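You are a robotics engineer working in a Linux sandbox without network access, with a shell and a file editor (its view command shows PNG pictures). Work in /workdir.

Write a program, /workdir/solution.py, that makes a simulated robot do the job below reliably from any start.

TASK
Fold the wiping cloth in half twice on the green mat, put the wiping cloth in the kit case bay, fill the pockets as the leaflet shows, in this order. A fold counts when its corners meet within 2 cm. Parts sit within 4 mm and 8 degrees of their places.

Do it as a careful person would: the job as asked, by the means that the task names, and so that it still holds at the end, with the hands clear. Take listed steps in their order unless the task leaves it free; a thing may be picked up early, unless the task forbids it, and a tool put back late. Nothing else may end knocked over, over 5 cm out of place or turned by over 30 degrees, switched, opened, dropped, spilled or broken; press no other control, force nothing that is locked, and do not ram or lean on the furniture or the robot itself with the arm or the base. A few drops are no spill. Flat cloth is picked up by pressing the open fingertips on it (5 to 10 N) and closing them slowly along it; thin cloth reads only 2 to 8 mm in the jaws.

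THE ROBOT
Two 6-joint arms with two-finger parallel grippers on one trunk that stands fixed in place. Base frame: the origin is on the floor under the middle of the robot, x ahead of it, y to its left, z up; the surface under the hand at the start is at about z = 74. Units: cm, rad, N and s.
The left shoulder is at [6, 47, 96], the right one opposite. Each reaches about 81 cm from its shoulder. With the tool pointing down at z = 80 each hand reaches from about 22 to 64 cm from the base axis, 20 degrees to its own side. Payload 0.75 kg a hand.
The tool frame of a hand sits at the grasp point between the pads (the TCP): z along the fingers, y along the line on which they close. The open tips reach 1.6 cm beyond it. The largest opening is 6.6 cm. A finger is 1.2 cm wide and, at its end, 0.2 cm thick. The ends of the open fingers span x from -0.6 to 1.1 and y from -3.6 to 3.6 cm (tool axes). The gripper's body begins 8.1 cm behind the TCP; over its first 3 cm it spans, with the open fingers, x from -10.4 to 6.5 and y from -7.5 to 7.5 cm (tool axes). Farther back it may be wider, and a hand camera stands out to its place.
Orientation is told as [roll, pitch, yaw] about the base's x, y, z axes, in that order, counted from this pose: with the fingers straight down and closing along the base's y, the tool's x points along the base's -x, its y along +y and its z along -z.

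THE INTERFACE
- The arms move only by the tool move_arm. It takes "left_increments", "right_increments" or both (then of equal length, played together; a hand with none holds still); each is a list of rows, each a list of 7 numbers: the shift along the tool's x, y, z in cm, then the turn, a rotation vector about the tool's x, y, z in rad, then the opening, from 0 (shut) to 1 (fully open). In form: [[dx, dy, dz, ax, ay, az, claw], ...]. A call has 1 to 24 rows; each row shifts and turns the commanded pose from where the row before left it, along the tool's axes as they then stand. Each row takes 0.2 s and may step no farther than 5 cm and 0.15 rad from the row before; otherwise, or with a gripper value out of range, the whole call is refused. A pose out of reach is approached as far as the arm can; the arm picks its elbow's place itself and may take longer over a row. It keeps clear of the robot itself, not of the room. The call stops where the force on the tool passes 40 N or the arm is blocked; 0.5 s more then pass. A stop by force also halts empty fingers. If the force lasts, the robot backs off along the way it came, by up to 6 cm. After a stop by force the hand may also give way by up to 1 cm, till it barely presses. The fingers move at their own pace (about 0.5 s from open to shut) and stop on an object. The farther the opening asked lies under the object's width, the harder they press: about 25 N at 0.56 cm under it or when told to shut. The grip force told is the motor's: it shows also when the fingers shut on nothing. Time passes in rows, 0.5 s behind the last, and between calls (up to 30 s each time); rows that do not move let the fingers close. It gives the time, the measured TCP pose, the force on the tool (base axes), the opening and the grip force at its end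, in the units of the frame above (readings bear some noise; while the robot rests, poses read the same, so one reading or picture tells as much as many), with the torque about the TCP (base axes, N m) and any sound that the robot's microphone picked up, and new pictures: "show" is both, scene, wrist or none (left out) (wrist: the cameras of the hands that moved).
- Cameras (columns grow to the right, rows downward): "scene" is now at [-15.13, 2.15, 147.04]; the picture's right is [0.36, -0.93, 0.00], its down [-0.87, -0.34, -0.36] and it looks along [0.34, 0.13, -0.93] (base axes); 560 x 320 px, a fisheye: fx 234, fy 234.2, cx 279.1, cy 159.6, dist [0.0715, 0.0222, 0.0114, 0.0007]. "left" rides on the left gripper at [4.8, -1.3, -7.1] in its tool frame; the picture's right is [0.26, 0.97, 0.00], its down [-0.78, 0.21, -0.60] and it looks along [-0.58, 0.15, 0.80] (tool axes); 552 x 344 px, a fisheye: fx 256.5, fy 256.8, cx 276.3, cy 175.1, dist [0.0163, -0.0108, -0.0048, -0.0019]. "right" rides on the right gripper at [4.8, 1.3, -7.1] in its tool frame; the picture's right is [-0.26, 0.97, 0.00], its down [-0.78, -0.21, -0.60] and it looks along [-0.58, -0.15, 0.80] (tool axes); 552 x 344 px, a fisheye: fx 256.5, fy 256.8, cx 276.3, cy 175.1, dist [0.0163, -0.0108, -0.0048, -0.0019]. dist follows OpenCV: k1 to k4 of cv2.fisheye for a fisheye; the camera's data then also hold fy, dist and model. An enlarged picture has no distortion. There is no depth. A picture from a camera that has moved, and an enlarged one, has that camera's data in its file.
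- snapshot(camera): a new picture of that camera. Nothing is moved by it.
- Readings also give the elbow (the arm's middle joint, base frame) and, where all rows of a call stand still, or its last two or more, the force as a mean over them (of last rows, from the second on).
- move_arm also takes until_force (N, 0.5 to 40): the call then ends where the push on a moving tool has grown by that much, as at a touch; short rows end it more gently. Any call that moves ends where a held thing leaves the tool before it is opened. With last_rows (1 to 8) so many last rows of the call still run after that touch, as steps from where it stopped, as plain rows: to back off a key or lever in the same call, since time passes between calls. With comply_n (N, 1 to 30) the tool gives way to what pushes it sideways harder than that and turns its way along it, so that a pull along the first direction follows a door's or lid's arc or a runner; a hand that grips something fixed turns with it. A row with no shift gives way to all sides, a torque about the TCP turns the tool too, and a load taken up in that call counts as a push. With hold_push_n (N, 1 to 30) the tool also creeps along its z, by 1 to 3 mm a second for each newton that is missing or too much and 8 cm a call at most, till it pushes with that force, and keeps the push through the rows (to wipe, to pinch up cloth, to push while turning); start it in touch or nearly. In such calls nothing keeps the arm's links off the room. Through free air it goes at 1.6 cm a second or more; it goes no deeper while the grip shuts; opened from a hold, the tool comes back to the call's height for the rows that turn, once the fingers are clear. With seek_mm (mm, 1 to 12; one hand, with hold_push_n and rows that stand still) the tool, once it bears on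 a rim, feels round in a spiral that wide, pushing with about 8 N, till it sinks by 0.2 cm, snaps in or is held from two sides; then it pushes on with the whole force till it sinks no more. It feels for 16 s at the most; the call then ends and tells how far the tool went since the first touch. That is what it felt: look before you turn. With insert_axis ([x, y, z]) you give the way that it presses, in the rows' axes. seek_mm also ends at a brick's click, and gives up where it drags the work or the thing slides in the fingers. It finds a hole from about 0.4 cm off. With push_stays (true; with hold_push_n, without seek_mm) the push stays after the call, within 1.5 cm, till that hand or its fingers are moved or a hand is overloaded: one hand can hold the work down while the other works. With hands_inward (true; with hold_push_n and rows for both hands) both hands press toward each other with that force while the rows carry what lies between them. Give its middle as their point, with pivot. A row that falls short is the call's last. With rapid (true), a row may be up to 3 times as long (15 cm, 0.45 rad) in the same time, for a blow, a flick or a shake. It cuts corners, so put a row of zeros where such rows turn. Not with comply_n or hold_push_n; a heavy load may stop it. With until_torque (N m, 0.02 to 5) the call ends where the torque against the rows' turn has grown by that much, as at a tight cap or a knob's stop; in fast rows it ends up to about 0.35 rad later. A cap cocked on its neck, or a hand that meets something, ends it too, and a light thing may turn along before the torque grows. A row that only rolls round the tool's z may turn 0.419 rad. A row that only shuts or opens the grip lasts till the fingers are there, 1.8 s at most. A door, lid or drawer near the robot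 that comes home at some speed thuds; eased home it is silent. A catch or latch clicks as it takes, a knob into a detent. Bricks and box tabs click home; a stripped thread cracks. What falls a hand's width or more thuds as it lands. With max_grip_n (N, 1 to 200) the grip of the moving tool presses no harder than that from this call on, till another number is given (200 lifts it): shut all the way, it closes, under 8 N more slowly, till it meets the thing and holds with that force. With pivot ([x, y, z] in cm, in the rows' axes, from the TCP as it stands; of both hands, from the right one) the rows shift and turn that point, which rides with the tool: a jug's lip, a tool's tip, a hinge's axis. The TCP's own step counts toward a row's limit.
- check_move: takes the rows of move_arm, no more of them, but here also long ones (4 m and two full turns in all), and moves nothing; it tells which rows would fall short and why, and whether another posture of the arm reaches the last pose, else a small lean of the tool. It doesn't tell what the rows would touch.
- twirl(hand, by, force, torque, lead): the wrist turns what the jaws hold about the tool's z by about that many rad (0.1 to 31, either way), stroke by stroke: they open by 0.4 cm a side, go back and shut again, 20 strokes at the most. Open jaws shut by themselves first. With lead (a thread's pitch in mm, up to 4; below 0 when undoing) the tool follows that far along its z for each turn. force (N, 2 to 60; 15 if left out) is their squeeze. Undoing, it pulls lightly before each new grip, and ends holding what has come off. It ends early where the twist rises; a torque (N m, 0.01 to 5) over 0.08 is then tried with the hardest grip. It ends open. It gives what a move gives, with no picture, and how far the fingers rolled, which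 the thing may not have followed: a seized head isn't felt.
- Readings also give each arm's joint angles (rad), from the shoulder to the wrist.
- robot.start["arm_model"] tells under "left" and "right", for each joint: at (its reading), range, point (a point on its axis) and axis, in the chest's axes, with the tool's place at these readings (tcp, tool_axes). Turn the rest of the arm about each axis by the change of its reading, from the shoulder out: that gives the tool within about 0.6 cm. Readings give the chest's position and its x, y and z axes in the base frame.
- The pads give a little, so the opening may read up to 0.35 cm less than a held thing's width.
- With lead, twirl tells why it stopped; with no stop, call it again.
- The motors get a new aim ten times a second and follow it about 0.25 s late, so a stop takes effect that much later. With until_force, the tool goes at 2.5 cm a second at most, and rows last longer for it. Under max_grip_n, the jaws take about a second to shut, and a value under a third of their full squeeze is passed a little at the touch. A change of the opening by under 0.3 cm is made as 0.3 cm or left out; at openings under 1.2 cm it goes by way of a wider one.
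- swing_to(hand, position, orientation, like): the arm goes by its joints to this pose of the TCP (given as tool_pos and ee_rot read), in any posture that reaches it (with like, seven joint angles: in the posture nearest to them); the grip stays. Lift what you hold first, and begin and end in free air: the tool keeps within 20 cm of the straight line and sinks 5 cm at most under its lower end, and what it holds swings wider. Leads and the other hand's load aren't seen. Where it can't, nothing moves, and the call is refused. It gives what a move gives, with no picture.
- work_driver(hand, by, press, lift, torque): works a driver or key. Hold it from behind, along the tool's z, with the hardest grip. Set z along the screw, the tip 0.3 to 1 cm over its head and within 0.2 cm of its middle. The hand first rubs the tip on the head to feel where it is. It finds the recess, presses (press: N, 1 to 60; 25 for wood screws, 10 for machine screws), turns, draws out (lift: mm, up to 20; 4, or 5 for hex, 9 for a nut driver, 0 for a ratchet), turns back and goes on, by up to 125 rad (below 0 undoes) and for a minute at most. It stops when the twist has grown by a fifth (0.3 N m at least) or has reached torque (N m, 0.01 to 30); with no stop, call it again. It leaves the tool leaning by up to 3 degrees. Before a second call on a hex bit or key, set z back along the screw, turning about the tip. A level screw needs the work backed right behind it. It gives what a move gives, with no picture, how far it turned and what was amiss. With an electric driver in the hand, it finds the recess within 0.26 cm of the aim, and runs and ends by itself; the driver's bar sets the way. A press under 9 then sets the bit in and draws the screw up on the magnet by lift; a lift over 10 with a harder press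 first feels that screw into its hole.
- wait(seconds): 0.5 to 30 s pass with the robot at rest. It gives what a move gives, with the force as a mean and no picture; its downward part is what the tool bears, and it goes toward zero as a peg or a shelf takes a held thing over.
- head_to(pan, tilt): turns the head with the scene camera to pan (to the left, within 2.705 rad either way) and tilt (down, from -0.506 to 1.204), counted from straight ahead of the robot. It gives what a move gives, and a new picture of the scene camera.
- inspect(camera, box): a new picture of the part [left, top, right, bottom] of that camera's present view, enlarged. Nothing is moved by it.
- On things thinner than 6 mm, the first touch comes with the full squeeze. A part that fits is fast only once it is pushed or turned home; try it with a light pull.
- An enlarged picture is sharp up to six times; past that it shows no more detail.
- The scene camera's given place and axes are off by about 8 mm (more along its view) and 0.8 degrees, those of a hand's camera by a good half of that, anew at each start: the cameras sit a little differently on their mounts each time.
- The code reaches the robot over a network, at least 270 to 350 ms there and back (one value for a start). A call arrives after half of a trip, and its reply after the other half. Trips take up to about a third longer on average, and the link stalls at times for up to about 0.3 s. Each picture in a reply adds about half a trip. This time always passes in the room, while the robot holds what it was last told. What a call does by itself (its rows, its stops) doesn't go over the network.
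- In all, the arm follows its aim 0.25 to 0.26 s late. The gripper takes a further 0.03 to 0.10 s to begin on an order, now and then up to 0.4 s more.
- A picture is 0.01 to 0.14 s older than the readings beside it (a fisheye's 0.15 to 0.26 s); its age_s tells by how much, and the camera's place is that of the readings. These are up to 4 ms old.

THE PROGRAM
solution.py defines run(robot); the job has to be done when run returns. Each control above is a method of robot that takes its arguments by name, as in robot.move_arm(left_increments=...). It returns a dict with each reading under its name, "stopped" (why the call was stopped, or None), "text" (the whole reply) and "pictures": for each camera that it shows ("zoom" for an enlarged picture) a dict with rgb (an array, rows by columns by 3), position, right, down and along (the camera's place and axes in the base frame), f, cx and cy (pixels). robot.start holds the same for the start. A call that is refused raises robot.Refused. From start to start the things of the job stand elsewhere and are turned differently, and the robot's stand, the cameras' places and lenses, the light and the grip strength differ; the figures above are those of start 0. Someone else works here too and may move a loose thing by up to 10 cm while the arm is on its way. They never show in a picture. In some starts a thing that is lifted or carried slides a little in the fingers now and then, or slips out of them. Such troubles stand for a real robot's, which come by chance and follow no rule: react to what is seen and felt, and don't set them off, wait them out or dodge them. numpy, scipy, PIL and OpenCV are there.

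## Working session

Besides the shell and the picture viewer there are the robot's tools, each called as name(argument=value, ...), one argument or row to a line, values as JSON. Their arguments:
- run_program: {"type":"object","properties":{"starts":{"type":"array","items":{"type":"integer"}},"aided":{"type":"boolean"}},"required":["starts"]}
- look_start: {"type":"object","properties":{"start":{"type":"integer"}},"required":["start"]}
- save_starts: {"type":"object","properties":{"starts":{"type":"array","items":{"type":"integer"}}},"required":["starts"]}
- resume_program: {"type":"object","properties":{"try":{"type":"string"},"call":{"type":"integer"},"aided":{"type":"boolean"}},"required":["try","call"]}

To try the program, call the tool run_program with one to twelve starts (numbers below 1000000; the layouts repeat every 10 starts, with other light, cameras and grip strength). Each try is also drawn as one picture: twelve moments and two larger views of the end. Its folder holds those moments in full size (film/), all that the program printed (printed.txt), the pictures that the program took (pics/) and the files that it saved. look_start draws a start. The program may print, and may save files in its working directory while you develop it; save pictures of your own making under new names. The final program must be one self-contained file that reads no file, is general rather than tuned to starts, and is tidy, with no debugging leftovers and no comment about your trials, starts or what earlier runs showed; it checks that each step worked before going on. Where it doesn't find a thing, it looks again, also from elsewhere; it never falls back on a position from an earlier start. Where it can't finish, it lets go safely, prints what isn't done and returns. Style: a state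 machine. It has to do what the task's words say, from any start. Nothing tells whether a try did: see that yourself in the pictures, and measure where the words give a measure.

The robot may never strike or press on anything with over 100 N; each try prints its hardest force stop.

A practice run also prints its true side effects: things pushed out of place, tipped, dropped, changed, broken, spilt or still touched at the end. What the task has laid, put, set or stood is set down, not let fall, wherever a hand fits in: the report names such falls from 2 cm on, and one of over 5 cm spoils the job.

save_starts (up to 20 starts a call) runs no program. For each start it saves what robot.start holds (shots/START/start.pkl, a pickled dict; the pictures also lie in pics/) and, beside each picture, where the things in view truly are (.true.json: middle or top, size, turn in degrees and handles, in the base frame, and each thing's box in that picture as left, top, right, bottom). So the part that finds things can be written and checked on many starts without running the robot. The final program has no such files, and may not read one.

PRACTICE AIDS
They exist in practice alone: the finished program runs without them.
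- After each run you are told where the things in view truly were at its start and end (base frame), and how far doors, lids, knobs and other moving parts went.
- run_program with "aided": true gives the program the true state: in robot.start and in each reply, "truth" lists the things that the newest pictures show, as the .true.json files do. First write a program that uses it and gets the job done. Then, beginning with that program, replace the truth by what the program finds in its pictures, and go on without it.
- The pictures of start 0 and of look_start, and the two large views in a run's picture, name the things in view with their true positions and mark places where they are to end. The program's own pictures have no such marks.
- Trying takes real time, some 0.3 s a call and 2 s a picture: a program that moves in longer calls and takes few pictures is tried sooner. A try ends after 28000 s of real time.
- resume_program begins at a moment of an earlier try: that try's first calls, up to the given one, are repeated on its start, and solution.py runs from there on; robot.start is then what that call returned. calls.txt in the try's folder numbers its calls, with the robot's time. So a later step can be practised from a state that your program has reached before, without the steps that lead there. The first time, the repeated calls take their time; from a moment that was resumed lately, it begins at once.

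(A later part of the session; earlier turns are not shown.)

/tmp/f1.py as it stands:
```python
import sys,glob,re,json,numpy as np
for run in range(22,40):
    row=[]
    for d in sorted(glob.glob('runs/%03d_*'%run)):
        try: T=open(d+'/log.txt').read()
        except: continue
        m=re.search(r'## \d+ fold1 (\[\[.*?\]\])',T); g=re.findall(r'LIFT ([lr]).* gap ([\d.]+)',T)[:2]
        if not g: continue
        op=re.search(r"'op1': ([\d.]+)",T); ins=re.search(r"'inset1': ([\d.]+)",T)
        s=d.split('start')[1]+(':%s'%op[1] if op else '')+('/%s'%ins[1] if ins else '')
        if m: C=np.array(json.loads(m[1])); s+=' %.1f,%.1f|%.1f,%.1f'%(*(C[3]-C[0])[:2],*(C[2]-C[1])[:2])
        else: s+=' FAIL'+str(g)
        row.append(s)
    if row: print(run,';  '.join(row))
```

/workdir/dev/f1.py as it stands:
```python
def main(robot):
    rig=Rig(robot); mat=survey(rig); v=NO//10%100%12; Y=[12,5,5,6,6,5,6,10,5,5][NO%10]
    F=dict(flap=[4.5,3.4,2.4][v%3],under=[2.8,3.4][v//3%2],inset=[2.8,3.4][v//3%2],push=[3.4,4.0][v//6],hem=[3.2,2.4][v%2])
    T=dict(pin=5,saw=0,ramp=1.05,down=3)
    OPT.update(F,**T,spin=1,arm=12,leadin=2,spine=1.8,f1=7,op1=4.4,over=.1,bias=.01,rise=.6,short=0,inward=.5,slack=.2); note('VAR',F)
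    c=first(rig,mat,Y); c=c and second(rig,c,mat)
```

```bash
cd /workdir && ls && ls src dev && wc -l src/*.py dev/base.py dev/f1.py && cat src/40_cloth.py
```

```text
__pycache__
dev
pics
runs
shots
solution.py
src
start0
view
dev:
a1.py
a2.py
a3.py
a4.py
an6.py
base.py
build.sh
cal.pkl
common.py
dry.py
e1.py
e10.py
e11.py
e12.py
e13.py
e14.py
e15.py
e16.py
e17.py
e18.py
e19.py
e2.py
e20.py
e3.py
e4.py
e5.py
e6.py
e7.py
e8.py
e9.py
f1.py
g1.py
k.py
kin.py
load.py
m.sh
mont.py
off.py
old_cloth_031.py
old_cloth_032.py
old_cloth_033.py
old_cloth_034.py
old_cloth_035.py
old_cloth_037.py
old_cloth_039.py
overview.py
pic.py
prim.py
prim2.py
prim3.py
prim4.py
prim5.py
prim6.py
prim7.py
prim8.py
res.py
s.sh
spy.py
st.py
sum.sh
t_cal.py
tip.py
vis0.py
xlib.py

src:
10_geom.py
20_arm.py
30_mat.py
40_cloth.py
  136 src/10_geom.py
  201 src/20_arm.py
  144 src/30_mat.py
  362 src/40_cloth.py
   44 dev/base.py
    6 dev/f1.py
  893 total


# ---------------------------------------------------------------- seeing the cloth

class Cloth:
    """The cloth's outline as the scene camera, or an arm's, shows it."""

    STEP = 0.15

    def __init__(self, rig, centre, span=50.0, height=0.2, width=None, yaw=0.0, arm=None):
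        self.view = rig.zoom(rectangle(at(centre, TABLE), yaw, span, width or span), arm)
        grid = level_grid(at(centre, TABLE + height), yaw, span, width or span, self.STEP)
        mask = sample(yellow_mask(self.view).astype(np.float32), self.view.project(grid)) > 0.5
        labels, _ = ndimage.label(ndimage.binary_opening(mask, iterations=2))
        areas = np.bincount(labels.ravel()) * self.STEP ** 2
        self.points = grid[(labels > 0) & (areas[labels] >= min(25, areas[1:].max(initial=0)))] * [1, 1, 0]
        self.area = len(self.points) * self.STEP ** 2
        if self.area < 3:
            raise Trouble("the cloth is not in view")
        middle, sides, angle = cv2.minAreaRect(self.points[:, :2].astype(np.float32))
        self.centre = at(middle, 0)
        self.length, self.width = max(sides), min(sides)
        self.yaw = np.radians(angle) + (np.pi / 2 if sides[1] > sides[0] else 0)

    def axis(self, direction):
        """The direction along the cloth's sides that is nearest to this one."""
        return toward(heading(direction) + wrap(self.yaw - heading(direction), np.pi / 2))

    def corner(self, direction):
        return self.points[np.argmax(self.points @ direction)]

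    def edge(self, point, direction):
        """Where the line through this point leaves the cloth in this direction."""
        offsets = self.points - point
        return point + direction * (offsets[abs(offsets @ left_of(direction)) < 0.6] @ direction).max()


# ---------------------------------------------------------------- handling cloth

def park(rig, arms=None):
    rig.move({arm: [arm.upright([34, 33 * arm.side, 98], -0.9 * arm.side)] for arm in arms or rig.arms})


def withdraw(rig, arms):
    """Takes the hands up and outward, then out of the scene camera's way."""
    rig.move({arm: [arm.reaching(at(arm.tip + [1, 4 * arm.side, 0], 90), arm.pose.R)] for arm in arms})
    park(rig, arms)


def press_on(rig, goals, opening, force, plumb=False):
    """Lowers the fingertips onto the cloth and presses them on it."""
    for height, step in ((6, 3.0), (2.2, 2.0), (1.2, 0.5), (0.4, 0.4)):
        rig.move({arm: [raised(goal, height)] for arm, goal in goals.items()}, step, still=1, opening=opening)
    push = dict(hold_push_n=force, **(downward(goals) if plumb else {}))
    rig.grip(goals, [opening] * 8, **push)
    return push


def closing_gaps(opening, last=0.0):
    return [*np.linspace(opening, 1.3, int((opening - 1.3) / 0.45) + 1), last, last, last]


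def pinch(rig, plans, force, plumb=False):
    """Presses the open fingers on the cloth and closes them along it, by each arm's (pose, opening) steps."""
    opening = next(iter(plans.values()))[0][1]
    push = press_on(rig, {arm: plan[0][0] for arm, plan in plans.items()}, opening, force, plumb)
    for _ in range(4):
        if rig.follow(plans, **push):
            break
        plans = {arm: plan[min(sum(gap > arm.gap for _, gap in plan[1:]), len(plan) - 3):]
                 for arm, plan in plans.items()}


def edge_pinch_plan(edge, inward, R, opening, thickness, most, margin=0.9, last=0.0):
    """Steps in which one finger stays on the cloth while the other sweeps its edge in along the mat."""
    pinned = at(edge, TABLE) + inward * (opening - margin)
    plan = []
    for gap in closing_gaps(opening, last):
        angle = min(np.arcsin(min(thickness / max(gap, 1.3), 1)), most)
        height = (max(gap, 0.5) / 2 + 0.2) * np.sin(angle) + 0.5 * abs(R[2, 0])
        plan.append((tipped(pinned - inward * gap / 2 * np.cos(angle) + UP * height, tilt(inward, angle) @ R), gap))
    return plan


def across(arm, tips, closing, least=0.0, facing=1):
    """The tool's turn with a level closing line, leaned inward about that line as far as the reach needs."""
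    inward = left_of(closing) * -np.sign(left_of(closing)[1]) * arm.side
    R = rz(heading(inward * facing)) @ TOOL_DOWN
    return tilt(inward, arm.lean_for([tip + UP * height for tip in tips for height in (0, 5)], R, inward, least)) @ R


def let_go(rig, shifts, openings):
    """Opens the fingers step by step, each hand shifting by half of its opening along its direction."""
    rig.play({arm: [(direction * step / 2, STILL, opening) for step, opening in zip(np.diff([0, *openings]), openings)]
              for arm, direction in shifts.items()})


def slide(rig, holds, centre, goal, angle, thickness, stretch=0.04):
    """Slides the cloth under a shut fingertip of each hand, turning it about its centre."""
    steps = np.linspace(0, 1, int(max(abs(angle) * 12, norm((goal - centre)[:2])) / 1.2) + 3)
    plans = {}
    for arm, hold in holds.items():
        tips = [at(centre + (goal - centre) * t + rz(angle * t) @ (hold - centre) * (1 + stretch * min(1, 4 * t)),
                   TABLE + thickness) for t in steps]
        out = toward(arm.bearing(tips[-1]))
        turns = [rz(arm.bearing(tips[-1]) + angle * (t - 1) * OPT['spin'] - 0.8) @ TOOL_DOWN for t in steps]
        lean = arm.lean_for(tips, turns[-1], out)
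        plans[arm] = [(tipped(tip, tilt(out, max(lean * t, arm.lean_for([tip], R, out))) @ R), 0.0) for t, tip, R in zip(steps, tips, turns)]
        plans[arm] += plans[arm][-1:]
    press_on(rig, {arm: plan[0][0] for arm, plan in plans.items()}, 0.0, 4)
    rig.follow(plans, hold_push_n=4)
    rig.move({arm: [raised(arm.pose, 10)] for arm in holds}, step=2)
    withdraw(rig, holds)


def downward(arms):
    """The option that makes the hands press straight down, however they lean."""
    return dict(insert_axis=[float(v) for v in unit(sum(arm.aim.T @ -UP for arm in arms))])


def frame_of(cloth):
    """The middle of the cloth's corners, the direction of its sides that run ahead, and their length."""
    ahead = cloth.axis(AHEAD)
    corners = np.array([cloth.corner(ahead * a + left_of(ahead) * b) for a, b in ((1, 1), (1, -1), (-1, -1), (-1, 1))])
    sides = corners[:2] - corners[:1:-1]
    if cloth.width > 0.8 * cloth.length:
        return corners.mean(0), unit(unit(corners[:2] - corners[2:]).sum(0)), norm(corners - corners.mean(0)).mean() * np.sqrt(2)
    return corners.mean(0), unit(sides.sum(0)), norm(sides).mean()


def laying_path(drop, low, drag=3):
    """Stations (way back, height, share of the final lean) that lay down a cloth hanging by this much."""
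    return [(0, drop + 0.9, 0), (2 + drag, drop - 2.4, 0.2), (drop / 2 + drag, drop / 2, 0.7),
            (drop + drag - 2, low + 1.5, 1), (drop + drag, low, 1)]


def pinch_plan(spot, R, opening=4.4):
    return [(tipped(at(spot, TABLE + 0.15 + 0.5 * abs(R[2, 0])), R), gap) for gap in closing_gaps(opening)]


def fold_by_hanging(rig, cloth, goal):
    """Lifts the cloth by the middle of its sides, so that its halves hang together, and lays it down so."""
    centre, ahead, length = frame_of(cloth)
    offsets = {arm: left_of(ahead) * arm.side * (length / 2 - 1.9) for arm in rig.arms}
    turns = {arm: tilt(-ahead, OPT['bias']) @ across(arm, [at(centre + offsets[arm] + ahead, TABLE)], ahead) for arm in rig.arms}
    pinch(rig, {arm: pinch_plan(centre + offsets[arm], turns[arm], OPT['op1']) for arm in rig.arms}, OPT['f1'], True)

    def go(*stations, **options):
        rig.move({arm: [arm.reaching(at(point + rz(-heading(ahead) * turned) @ offsets[arm] * 0.99, TABLE + height),
                                     tilt(AHEAD, lean * 0.4) @ rz(-heading(ahead) * turned) @ turns[arm])
                        for point, height, turned, lean in stations] for arm in rig.arms}, **options)

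    go((centre, 7, 0, 0), step=1.5, still=1)
    state(rig, 'LIFT')
    if min(arm.gap for arm in rig.arms) < 0.1:
        return False
    drop = length / 2 - 1.7
    begin = goal + AHEAD * 11.25
    end = begin - AHEAD * (drop + 3)
    go((centre, drop + 4, 0, 0), step=2)
    go(*[(centre + (begin - centre) * t, drop + 4, t, 0) for t in (0.25, 0.5, 0.75, 1)], step=2, still=3)
    go(*[(begin - AHEAD * back, height, 1, lean) for back, height, lean in laying_path(drop, 1.1)], step=1.2, still=1)
    let_go(rig, {arm: -AHEAD for arm in rig.arms}, (1.5, 2.6, 2.6))
    go((end - AHEAD * 3.2, 2.6, 1, 1), (end - AHEAD * 4.2, 10, 1, 1), step=1.2)
    withdraw(rig, rig.arms)
    return True


def flat_hand(tip, inward, roll, gap, most=1.05):
    """The pose that lies as flat as the table lets it, with the lower fingertip (or the shut tips) at this point."""
    body = np.array([[x, y, -8.1 - TIP] for x in (-10.4, 6.5) for y in (-7.5, 7.5)])
    for lean in np.arange(most, 0, -0.02):
        R = tilt(inward, lean) @ rz(heading(-left_of(inward)) + roll) @ TOOL_DOWN
        middle = tip + R[:, 1] * np.sign(R[2, 1]) * gap / 2
        if (middle + body @ R.T)[:, 2].min() > TABLE + 0.9:
            return tipped(middle, R)


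def raise_arch(rig, spot, along):
    """Pushes the strip's end in under a fingertip of the left hand, so that both layers arch up, and holds it there."""
    tips = [at(spot + along * way, TABLE + 0.5) for way in [*np.linspace(0, OPT['push'], 9), OPT['push']]]
    R = across(rig.left, tips, along, 0.7)
    plan = [(tipped(tip, R), 0.0) for tip in tips]
    rig.move({rig.left: [raised(plan[0][0], 12)]}, opening=0)
    push = press_on(rig, {rig.left: plan[0][0]}, 0.0, 4, True)
    rig.follow({rig.left: plan}, **push, push_stays=True)


def grip_corner(rig, corner, along, inward, opening=4.4):
    """Slips a finger of the right hand into an arch of the open edge and shuts on both layers near the corner."""
    left, right = rig.arms
    pose = lambda point, height=0.2, gap=opening: flat_hand(at(point, TABLE + height), inward, 0.0, gap)
    raise_arch(rig, corner + along * 2 + inward * OPT['inset'], along)
    cloth = Cloth(rig, corner + along * 10 + inward * 6, 26); C = tell(rig, 'ruck')
    pin = at(left.tip, 0)
    pinned = cloth.corner(-along - inward) - pin
    note('pinned', pinned, C[2] - pin)
    mouth = cloth.edge(pin + along * 3.1, -inward)
    rig.move({right: [tipped(at(mouth - inward * 10, 90), tilt(inward, 0.75) @ TOOL_DOWN), pose(mouth - inward * 3, 8)]}, opening=opening)
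    for height, step in ((2.2, 2.0), (1.1, 0.5), (0.3, 0.4)):
        rig.move({right: [raised(pose(mouth - inward * 1.5), height)]}, step, still=1)
    down = dict(hold_push_n=3, **downward([right]))
    rig.grip([right], [opening] * 5, **down)
    look(rig, 'arch', mouth, 20)
    inside = mouth + inward * OPT['under']
    rig.follow({right: [(pose(point), opening) for point in [*np.linspace(mouth - inward * 1.5, inside, 9), inside]]}, **down)
    look(rig, 'under', mouth, 20)
    rig.play({right: [(UP * 0.6, STILL, opening)] * 3})
    back = (left.tip + pinned - corner) @ along
    rig.play({left: [(-along * back / 6, STILL, 0.0)] * 6, right: [(-along * back / 6, STILL, opening)] * 6})
    look(rig, 'flat', mouth, 20)
    flat = at(left.tip, 0) + pinned
    lift = {left: [Pose(left.pose.p + UP * 4 + inward, left.pose.R), Pose(left.pose.p + UP * 10 + inward * 14, left.pose.R)]}
    if OPT['flap'] < 4:
        rig.move(lift, step=2)
    goal = flat + along * OPT['flap'] + inward * OPT['under']
    rig.move({right: [pose(goal, 1.2)]}, step=0.4, still=2)
    C = look(rig, 'run', goal, 20)
    rig.follow({right: [(pose(goal, 1.2 + OPT['rise'] * (1 - gap / opening), gap), gap) for gap in closing_gaps(opening)]})
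    C = look(rig, 'shut', goal, 20); rig.snapshot(right)
    held = (right.tip - flat) @ along, (right.tip - flat) @ inward
    note('FLAP shut', *((C[[1, 2]] - right.tip) @ right.pose.R), right.gap, 'reckoned', np.round(held, 2))
    if OPT['flap'] >= 4:
        rig.move(lift, step=2)
    park(rig, [left])
    return held


def fold_by_turning(rig, cloth, farthest):
    """Turns the strip's near half over like a page. Its open side is on the right."""
    left, right = rig.arms
    ahead = cloth.axis(AHEAD)
    aside = left_of(ahead)
    corner = cloth.corner(-ahead - aside)
    width, length = (cloth.corner(aside - ahead) - corner) @ aside, (cloth.corner(ahead - aside) - corner) @ ahead
    flap, depth = grip_corner(rig, corner, ahead, aside)
    seen = Cloth(rig, cloth.centre, 40); C = tell(rig, 'held')
    edge = seen.edge(seen.corner(aside - ahead) - aside * OPT['spine'] + ahead * 2, -ahead)
    R = across(left, [at(edge, TABLE)], ahead, 0.3)
    pinch(rig, {left: edge_pinch_plan(edge, ahead, R, 4.8, 0.15, 0.1)}, 7, True)
    rig.move({left: [raised(left.pose, 5)], right: [raised(right.pose, 4)]}, step=1.5, still=1)
    state(rig, 'LIFT'); C = look(rig, 'lift2', corner + aside * 8, 26); note('FLAP lift', *((C[[1, 2]] - right.tip) @ right.pose.R))
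    if min(arm.gap for arm in rig.arms) < 0.1:
        return False
    ends = {left: (OPT['hem'], width - OPT['spine']), right: (flap, depth)}
    target, radius = corner + ahead * (farthest - corner[0]), length / 2 - 3

    def go(*stations, **options):
        paths = {arm: [] for arm in rig.arms}
        for back, height, roll in stations:
            tips = {arm: at(target - ahead * (along + back) + aside * inset, TABLE + height) for arm, (along, inset) in ends.items()}
            paths[left].append(left.reaching(at(tips[left], TABLE + max(height, 1.8)), R))
            paths[right].append(flat_hand(tips[right], aside, -roll, 0.0, 1.15))
        rig.move(paths, **options)

    go((length - 2 * max(flap, 3) - 6.5, 10, 0.8), (radius + 3, radius - 0.6, 1.3), step=1.5, still=2)
    C = look(rig, 'top2', at(right.tip, 0) + AHEAD * 14, 30); rig.snapshot(right); note('FLAP top', *((C[[1, 2]] - right.tip) @ right.pose.R))
    F = (C[[1, 2]] - right.tip).mean(0) @ right.pose.R
    ends[right] = (np.hypot(F[0], F[1]) - OPT['short'], -F[2] + OPT['inward'])
    ends[left] = (OPT['hem'], ends[right][1] + (left.tip - right.tip) @ aside - OPT['slack'])
    seen = Cloth(rig, target + ahead * 3 + aside * 6, 14, width=22, yaw=heading(ahead)); C = tell(rig, 'aim')
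    found = seen.corner(ahead - aside) - ahead * 0.4
    note('target', found - C[[0, 3]].mean(0), 'moved', (found - target)[:2])
    target = found
    go((radius - 1, radius - 1, 1.7), (radius - 4, radius - 3, 2.1), (4, 6.2, 2.7), step=1.5, still=2)
    seen = Cloth(rig, target, 8, yaw=heading(ahead), arm=right); C = tell(rig, 'late')
    target = seen.corner(ahead - aside) - ahead * 0.4; note('late', target - C[[0, 3]].mean(0))
    go((1.2, 3.9, 2.95), step=1.0, still=1)
    go((0.3, 2.6, 2.98), step=0.7, still=1)
    go((0, 1.8, 2.98), step=0.5, still=1)
    middle = target - ahead * 8 + aside * 8
    C = look(rig, 'laid2', middle, 28); note('tip', right.tip - target, np.round(ends[right], 2), 'FLAP', *((C[[1, 2]] - right.tip) @ right.pose.R))
    let_go(rig, {left: STILL}, (1.5, 2.8, 2.8))
    rig.move({left: [Pose(left.pose.p + ahead * 0.7 + UP * 4, left.pose.R), Pose(left.pose.p + ahead * 1.5 + aside * 3 + UP * 10, left.pose.R)]}, step=1.2)
    look(rig, 'left2', middle, 28); rig.snapshot(right)
    low = right.tip
    rig.follow({right: [(flat_hand(low, aside, -2.98, gap, 1.15), gap) for gap in (0.0, 1.5, 2.2, 3.0, 3.0)]})
    held = right.pose
    rig.move({right: [Pose(held.p - aside * 4.5 + UP * 1.0, held.R), Pose(held.p - aside * 7 + UP * 9, held.R @ rz(-0.4))]}, step=1.0)
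    look(rig, 'out2', middle, 28)
    rig.move({right: [right.upright([42, -25, 96], -1.5)]})
    withdraw(rig, rig.arms)
    return True


def twist(rig, centre, goal, angle):
    """Turns and shifts the folded cloth under the open fingertips of the nearer hand."""
    arm = rig.left if centre[1] + goal[1] > 0 else rig.right
    steps = np.linspace(0, 1, int(max(abs(angle) / 0.1, norm((goal - centre)[:2]))) + 3)
    plan = []
    for t in [*steps, 1]:
        tip = at(centre + (goal - centre) * t, TABLE + 0.7)
        R = rz(arm.bearing(goal) + angle * (t - 0.5)) @ TOOL_DOWN
        out = unit(at(R[:, 0], 0)) * np.sign(R[:, 0] @ (tip - arm.shoulder))
        plan.append((tipped(tip, tilt(out, arm.lean_for([tip], R, out)) @ R), FULL_GAP))
    rig.move({arm: [raised(plan[0][0], 14)]}, opening=FULL_GAP)
    press_on(rig, {arm: plan[0][0]}, FULL_GAP, 5)
    rig.follow({arm: plan}, hold_push_n=5)
    rig.move({arm: [raised(arm.pose, 10)]}, step=2)
    withdraw(rig, [arm])


def shovel(rig, edge, out):
    """Slips a finger of the right hand under the cloth's edge, while the left hand holds the cloth down, and shuts."""
    arm = rig.right
    spot = at(edge - out * OPT['pin'], TABLE + 0.7)
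    pin = tipped(spot, across(rig.left, [spot], left_of(out), 0.68))

    def pose(depth, height, gap=FULL_GAP, aside=0.0):
        lean = 0.8 + (OPT['ramp'] - 0.8) * gap / FULL_GAP
        lower = out * np.cos(lean) - UP * np.sin(lean)
        return tipped(at(edge - out * depth + left_of(out) * aside, TABLE + height) - lower * (gap / 2 + 0.2),
                      tilt(-out, lean) @ rz(heading(left_of(out))) @ TOOL_DOWN)

    rig.move({rig.left: [raised(pin, 12)]}, opening=0)
    push = press_on(rig, {rig.left: pin}, 0.0, 5, True)
    rig.grip([rig.left], [0.0] * 2, **push, push_stays=True)
    rig.move({arm: [arm.reaching(at(edge + out * 10, 90), tilt(-out, 0.65) @ rz(heading(left_of(out))) @ TOOL_DOWN), pose(-2, 8)]}, opening=FULL_GAP)
    for height, step in ((2.2, 2.0), (1.2, 0.5), (0.3, 0.4)):
        rig.move({arm: [pose(-1.5, height)]}, step, still=1)
    down = dict(hold_push_n=OPT['down'], insert_axis=[float(v) for v in arm.aim.T @ -UP])
    rig.grip([arm], [FULL_GAP] * 6, **down)
    low = lambda: rz(-heading(-out)) @ (arm.tip + arm.pose.R[:, 1] * -np.sign(arm.pose.R[2, 1]) * (arm.gap / 2 + 0.2) - edge)
    note('down', low(), arm.force); look(rig, 'down3', edge, 20)
    depths = np.linspace(-1.5, OPT['under'], 13)
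    rig.follow({arm: [(pose(depth, 0, aside=OPT['saw'] * np.sin(k * np.pi / 3)), FULL_GAP) for k, depth in enumerate(depths)] + [(pose(depths[-1], 0), FULL_GAP)]}, **down)
    note('under', low()); look(rig, 'under3', edge, 20); rig.snapshot(arm)
    depth = low()[0]
    rig.follow({arm: [(pose(depth, 0.1 * (FULL_GAP - gap), gap), gap) for gap in closing_gaps(FULL_GAP)]})
    note('shut', low(), arm.gap); look(rig, 'shut3', edge, 20)
    rig.move({rig.left: [raised(rig.left.pose, 5), Pose(rig.left.pose.p + UP * 8 - out * 6, rig.left.pose.R)]}, step=2)


def draw_into_bay(rig, cloth, bay, entry, half):
    """Takes the folded cloth by its spine and draws it over the case's rim, so that it never hangs."""
    arm = rig.right
    out = cloth.axis(entry)
    edge = cloth.edge(cloth.centre, out)
    R = rz(heading(left_of(out))) @ TOOL_DOWN
    shovel(rig, edge, out)
    withdraw(rig, [rig.left])
    hold = at(arm.tip, 0)
    depth = 2.0
    line = at(bay, 0)
    rim, end = line - entry * half, line + entry * (min(half - 0.6, 9.3) - depth)
    angle = wrap(heading(entry) - heading(out))

    def pose(point, height, turned=1, lead=0.7):
        return arm.reaching(at(point, TABLE + height), rz(angle * turned) @ tilt(out, -lead) @ R)

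    rig.move({arm: [pose(hold + out * 1.0, 4, 0, 0.78)]}, step=1, still=1)
    state(rig, 'LIFT', [arm]); look(rig, 'lift3', hold - out * 4, 30)
    lead = 0.35
    high = 9.0
    rig.move({arm: [pose(rim - entry * 13, 6.5), pose(rim - entry * 5, high)]}, step=1.2, still=1)
    rig.settle({arm: pose(rim - entry * 5, high)}, 0.5); look(rig, 'rim3', rim - entry * 8, 36)
    rig.move({arm: [pose(rim + entry * 3, high), pose(rim + entry * 8, high - 2)]}, step=1.2, still=1); look(rig, 'half3', rim, 36)
    rig.move({arm: [pose(end - entry * 3, 4.3, 1, lead), pose(end, 3.0, 1, lead)]}, step=1.2, still=1); look(rig, 'in3', bay, 36)
    rig.move({arm: [pose(end, 1.7, 1, lead)]}, step=1, still=1)
    let_go(rig, {arm: STILL}, (1.8, 2.8, 2.8))
    rig.move({arm: [pose(end + entry * 1.8, 6, 1, lead), pose(end + entry * 1.8, 14, 1, lead)]}, step=1.2)
    rig.move({arm: [arm.upright([25, -55, 102], 0)]})
```

```bash
cd /workdir && cat src/10_geom.py src/20_arm.py
```

```text
import copy
from collections import namedtuple

import cv2
import numpy as np
from scipy import ndimage
from scipy.optimize import least_squares
from scipy.spatial.transform import Rotation

# Lengths are in cm and angles in rad. The work frame is the base frame with the table top at TABLE.
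TABLE = 74.0
MAT_SIDE = 44.0
AHEAD, LEFT, UP = np.eye(3)
STILL = np.zeros(3)
TOOL_DOWN = np.diag([-1.0, 1.0, -1.0])
FULL_GAP = 6.6
TIP = 1.6


class Trouble(Exception):
    """A step cannot be done."""


# ---------------------------------------------------------------- geometry

Pose = namedtuple("Pose", "p R")


def turn(vector):
    return Rotation.from_rotvec(vector).as_matrix()


def turn_of(matrix):
    return Rotation.from_matrix(matrix).as_rotvec()


def ry(angle):
    c, s = np.cos(angle), np.sin(angle)
    return np.array([[c, 0, s], [0, 1, 0], [-s, 0, c]])


def rz(angle):
    c, s = np.cos(angle), np.sin(angle)
    return np.array([[c, -s, 0], [s, c, 0], [0, 0, 1]])


def norm(vector):
    return np.linalg.norm(vector, axis=-1)


def unit(vector):
    return np.asarray(vector, float) / (norm(vector)[..., None] + 1e-12)


def at(point, z):
    """The point at another height."""
    return np.array([point[0], point[1], z], float)


def heading(vector):
    return np.arctan2(vector[1], vector[0])


def toward(angle):
    return np.array([np.cos(angle), np.sin(angle), 0.0])


def left_of(direction):
    return np.cross(UP, direction)


def tilt(direction, angle):
    """The turn that swings a downward tool's fingertips toward this level direction."""
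    return turn(np.cross(direction, UP) * angle)


def tipped(tip, R):
    """The pose that has its fingertips at this point."""
    return Pose(tip - R[:, 2] * TIP, R)


def raised(pose, height):
    return Pose(pose.p + UP * height, pose.R)


def wrap(angle, period=2 * np.pi):
    return (angle + period / 2) % period - period / 2


class View:
    """A picture with its camera, fisheye or pinhole."""

    def __init__(self, picture):
        self.rgb = np.asarray(picture["rgb"], np.float32)
        u, _, v = np.linalg.svd(np.array([picture["right"], picture["down"], picture["along"]], float).T)
        self.told = self.pose = Pose(np.array(picture["position"], float), u @ v)
        self.focal = np.array([picture["f"], picture.get("fy", picture["f"])], float)
        self.centre = np.array([picture["cx"], picture["cy"]], float)
        self.dist = picture.get("dist")

    def placed(self, pose):
        other = copy.copy(self)
        other.pose = pose
        return other

    def stretch(self, angle):
        square, k = angle * angle, self.dist
        return 1 + square * (k[0] + square * (k[1] + square * (k[2] + square * k[3])))

    def project(self, points):
        d = (np.asarray(points, float) - self.pose.p) @ self.pose.R
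        if self.dist is None:
            return self.centre + self.focal * d[..., :2] / np.maximum(d[..., 2:], 1e-3)
        radius = np.hypot(d[..., 0], d[..., 1]) + 1e-12
        angle = np.minimum(np.arctan2(radius, d[..., 2]), 1.45)
        return self.centre + self.focal * d[..., :2] * (angle * self.stretch(angle) / radius)[..., None]

    def ray(self, pixels):
        m = (np.asarray(pixels, float) - self.centre) / self.focal
        if self.dist is None:
            d = np.concatenate([m, np.ones_like(m[..., :1])], -1)
        else:
            angle = bent = norm(m) + 1e-12
            for _ in range(12):
                angle = bent / self.stretch(np.minimum(angle, 1.45))
            d = np.concatenate([m * (np.sin(angle) / bent)[..., None], np.cos(angle)[..., None]], -1)
        return unit(d) @ self.pose.R.T

    def hit(self, pixels, z):
        """Where the rays of these pixels meet the level z."""
        d = self.ray(pixels)
        return self.pose.p + d * (z - self.pose.p[2]) / np.minimum(d[..., 2:], -1e-3)


def sample(image, pixels, outside=0.0):
    return ndimage.map_coordinates(image, [pixels[..., 1], pixels[..., 0]], order=1, cval=outside)


# ---------------------------------------------------------------- arms

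class Arm:
    """Kinematics of one arm, and the error between its readings and its true pose."""

    UPPER, FORE, HAND = np.array([6.0, 0.0, 30.0]), 30.0, 19.97
    # Spread of the error: camera shift and turn on its mount, then the six joints' offsets.
    SPREAD = np.array([0.5] * 3 + [0.008] * 3 + [0.02] * 3 + [0.04] * 3)

    def __init__(self, name, start):
        self.name = name
        self.side = 1 if name == "left" else -1
        self.shoulder = np.array([6.0, 47.0 * self.side, 96.0])
        self.error = np.zeros(12)
        self.rise = 0.0
        self.update(start)
        self.aim = self.read.R
        self.opening = FULL_GAP if self.gap > FULL_GAP - 0.3 else self.gap
        self.whole = View(start["pictures"][name])
        camera = self.whole.told
        self.mount = Pose(self.read.R.T @ (camera.p - self.read.p), self.read.R.T @ camera.R)

    def update(self, reply):
        value = lambda key: np.array(reply[f"{self.name}_{key}"], float)
        self.read = Pose(value("tool_pos"), Rotation.from_euler("xyz", value("ee_rot")).as_matrix() @ TOOL_DOWN)
        self.gap, self.squeeze = float(value("finger_gap")), float(value("grip_force"))
        self.force, self.torque = value("force"), value("torque")
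        self.angles = value("joint angles")

    def forward(self, q):
        upper = rz(q[0]) @ ry(q[1])
        fore = upper @ ry(q[2])
        tool = fore @ rz(q[3]) @ ry(q[4]) @ rz(q[5])
        return Pose(self.shoulder + upper @ self.UPPER + fore[:, 2] * self.FORE + tool[:, 2] * self.HAND, tool)

    def inverse(self, pose):
        wrist = pose.p - pose.R[:, 2] * self.HAND - self.shoulder
        upper, offset = norm(self.UPPER), np.arctan2(self.UPPER[0], self.UPPER[2])
        bend = np.arccos(np.clip((wrist @ wrist - upper ** 2 - self.FORE ** 2) / (2 * upper * self.FORE), -1, 1))
        lean = np.arctan2(norm(wrist[:2]), wrist[2]) - np.arctan2(self.FORE * np.sin(bend),
                                                                  upper + self.FORE * np.cos(bend))
        m = (rz(heading(wrist)) @ ry(lean + bend)).T @ pose.R
        return np.array([heading(wrist), lean - offset, bend + offset, np.arctan2(m[1, 2], m[0, 2]),
                         np.arccos(np.clip(m[2, 2], -1, 1)), np.arctan2(m[2, 1], -m[2, 0])])

    def true_of(self, read):
        pose = self.forward(self.inverse(read) + self.error[6:])
        return Pose(pose.p + UP * self.rise, pose.R)

    def reading_of(self, pose):
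        """The reading that the arm gives when it truly is at this pose."""
        read = pose
        for _ in range(3):
            true, model = self.true_of(read), self.forward(self.inverse(read))
            read = Pose(pose.p - true.p + model.p, pose.R @ true.R.T @ model.R)
        return read

    @property
    def pose(self):
        return self.true_of(self.read)

    def tool_in(self, view):
        """The true pose of the tool when its camera took this view."""
        R = view.told.R @ self.mount.R.T
        return self.true_of(Pose(view.told.p - R @ self.mount.p, R))

    def camera_at(self, tool):
        return Pose(tool.p + tool.R @ (self.mount.p + self.error[:3]), tool.R @ turn(self.error[3:6]) @ self.mount.R)

    def bearing(self, point):
        return heading(point - self.shoulder)

    @property
    def tip(self):
        pose = self.pose
        return pose.p + pose.R[:, 2] * TIP

    def reaches(self, pose):
        return norm(pose.p - pose.R[:, 2] * self.HAND - self.shoulder) < 59.3 and self.inverse(pose)[1] < 1.17

    def lean_for(self, tips, R, direction, least=0.0):
        """The least lean toward this direction with which the fingertips reach all these points."""
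        for lean in np.arange(least, 1.2, 0.02):
            if all(self.reaches(tipped(tip, tilt(direction, lean) @ R)) for tip in tips):
                return lean
        raise Trouble(f"the {self.name} hand cannot reach {np.round(tips[0])}")

    def reaching(self, tip, R):
        """The pose with the fingertips at this point, leaned outward from R as far as the reach needs."""
        out, closing = toward(self.bearing(tip)), unit(at(R[:, 1], 0))
        direction = unit(out - 0.5 * closing * (out @ closing))
        return tipped(tip, tilt(direction, self.lean_for([tip], R, direction)) @ R)

    def upright(self, point, yaw, least=0.0):
        """The pose at this point with the tool turned by yaw and pointing down as nearly as it can."""
        point, R = np.asarray(point, float), rz(yaw) @ TOOL_DOWN
        out = toward(self.bearing(point))
        return Pose(point, tilt(out, self.lean_for([point - UP * TIP], R, out, least)) @ R)


class Rig:
    """The robot: moves in the work frame and corrected pictures."""

    def __init__(self, robot):
        self.robot = robot
        self.left, self.right = self.arms = [Arm(name, robot.start) for name in ("left", "right")]
        self.scene_error = np.zeros(6)
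        self.scene = View(robot.start["pictures"]["scene"])
        self.stopped = None

    def call(self, name, **arguments):
        reply = getattr(self.robot, name)(**arguments)
        if "left_tool_pos" in reply:
            for arm in self.arms:
                arm.update(reply)
        return reply

    def play(self, rows, **options):
        """Runs rows that are given in the base frame as (shift, turn, opening). True if all of them ran."""
        count = max(len(each) for each in rows.values())
        for first in range(0, count, 24):
            increments, aims = {}, {}
            for arm, each in rows.items():
                each = each + [(STILL, STILL, each[-1][2])] * (count - len(each))
                R, out = arm.aim, []
                for shift, spin, opening in each[first:first + 24]:
                    out.append([float(v) for v in (*(R.T @ shift), *(R.T @ spin), opening / FULL_GAP)])
                    R = turn(spin) @ R
                increments[arm.name + "_increments"], aims[arm] = out, (R, opening)
            reply = self.call("move_arm", **increments, **options)
            short = "out of reach" in reply["text"]
            self.stopped = reply["stopped"] or ("out of reach" if short else None)
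            for arm, (R, opening) in aims.items():
                arm.aim, arm.opening = arm.read.R if self.stopped else R, opening
            if self.stopped:
                return False
        return True

    def move(self, paths, step=4.0, still=0, opening=None, **options):
        """Takes each arm through its poses, in step, starting from where it is measured to be."""
        rows = {arm: [] for arm in paths}
        last = {arm: arm.read for arm in paths}
        gaps = {arm: arm.opening if opening is None else opening for arm in paths}
        for index in range(max(len(path) for path in paths.values())):
            legs = {}
            for arm, path in paths.items():
                goal = arm.reading_of(path[min(index, len(path) - 1)])
                legs[arm], last[arm] = (goal.p - last[arm].p, turn_of(goal.R @ last[arm].R.T)), goal
            count = int(max(max(norm(shift) / step, norm(spin) / 0.14) for shift, spin in legs.values())) + 1
            for arm, (shift, spin) in legs.items():
                rows[arm] += [(shift / count, spin / count, gaps[arm])] * count
        for arm in paths:
            rows[arm] += [(STILL, STILL, gaps[arm])] * still
        return self.play(rows, **options)

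    def settle(self, goals, tolerance=0.15, tries=3):
        """Corrects the arms until they rest at their goals."""
        for _ in range(tries):
            off = {arm: [goal] for arm, goal in goals.items()
                   if norm(goal.p - arm.pose.p) > tolerance
                   or norm(turn_of(goal.R @ arm.pose.R.T)) > tolerance / 15}
            if not off or not self.move(off, still=2):
                break

    def follow(self, plans, **options):
        """Plays each arm's (pose, opening) steps as they stand, from wherever it is."""
        rows = {}
        for arm, plan in plans.items():
            reads = [arm.reading_of(pose) for pose, _ in plan]
            rows[arm] = [(b.p - a.p, turn_of(b.R @ a.R.T), opening)
                         for a, b, (_, opening) in zip(reads, reads[1:], plan[1:])]
        return self.play(rows, **options)

    def grip(self, arms, openings, **options):
        """Steps the fingers through these openings while the arms stand still."""
        return self.play({arm: [(STILL, STILL, gap) for gap in openings] for arm in arms}, **options)

    def corrected(self, view, arm=None):
        if arm:
            return view.placed(arm.camera_at(arm.tool_in(view)))
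        p, R = view.told
        return view.placed(Pose(p + R @ self.scene_error[:3], R @ turn(self.scene_error[3:])))

    def snapshot(self, arm=None):
        name = arm.name if arm else "scene"
        return self.corrected(View(self.call("snapshot", camera=name)["pictures"][name]), arm)

    def aim_head(self, pan, tilt):
        self.scene = View(self.call("head_to", pan=pan, tilt=tilt)["pictures"]["scene"])

    def zoom(self, points, arm=None):
        """An enlarged picture of these points, from the scene camera or from an arm's."""
        whole = arm.whole.placed(arm.camera_at(arm.pose)) if arm else self.corrected(self.scene)
        pixels = whole.project(points)
        size = np.array(whole.rgb.shape[1::-1]) - 1
        low = np.clip(pixels.min(0), 0, size - 40)
        high = np.clip(pixels.max(0), low + 40, size)
        reply = self.call("inspect", camera=arm.name if arm else "scene", box=[int(v) for v in (*low, *high)])
        return self.corrected(View(reply["pictures"]["zoom"]), arm)
```

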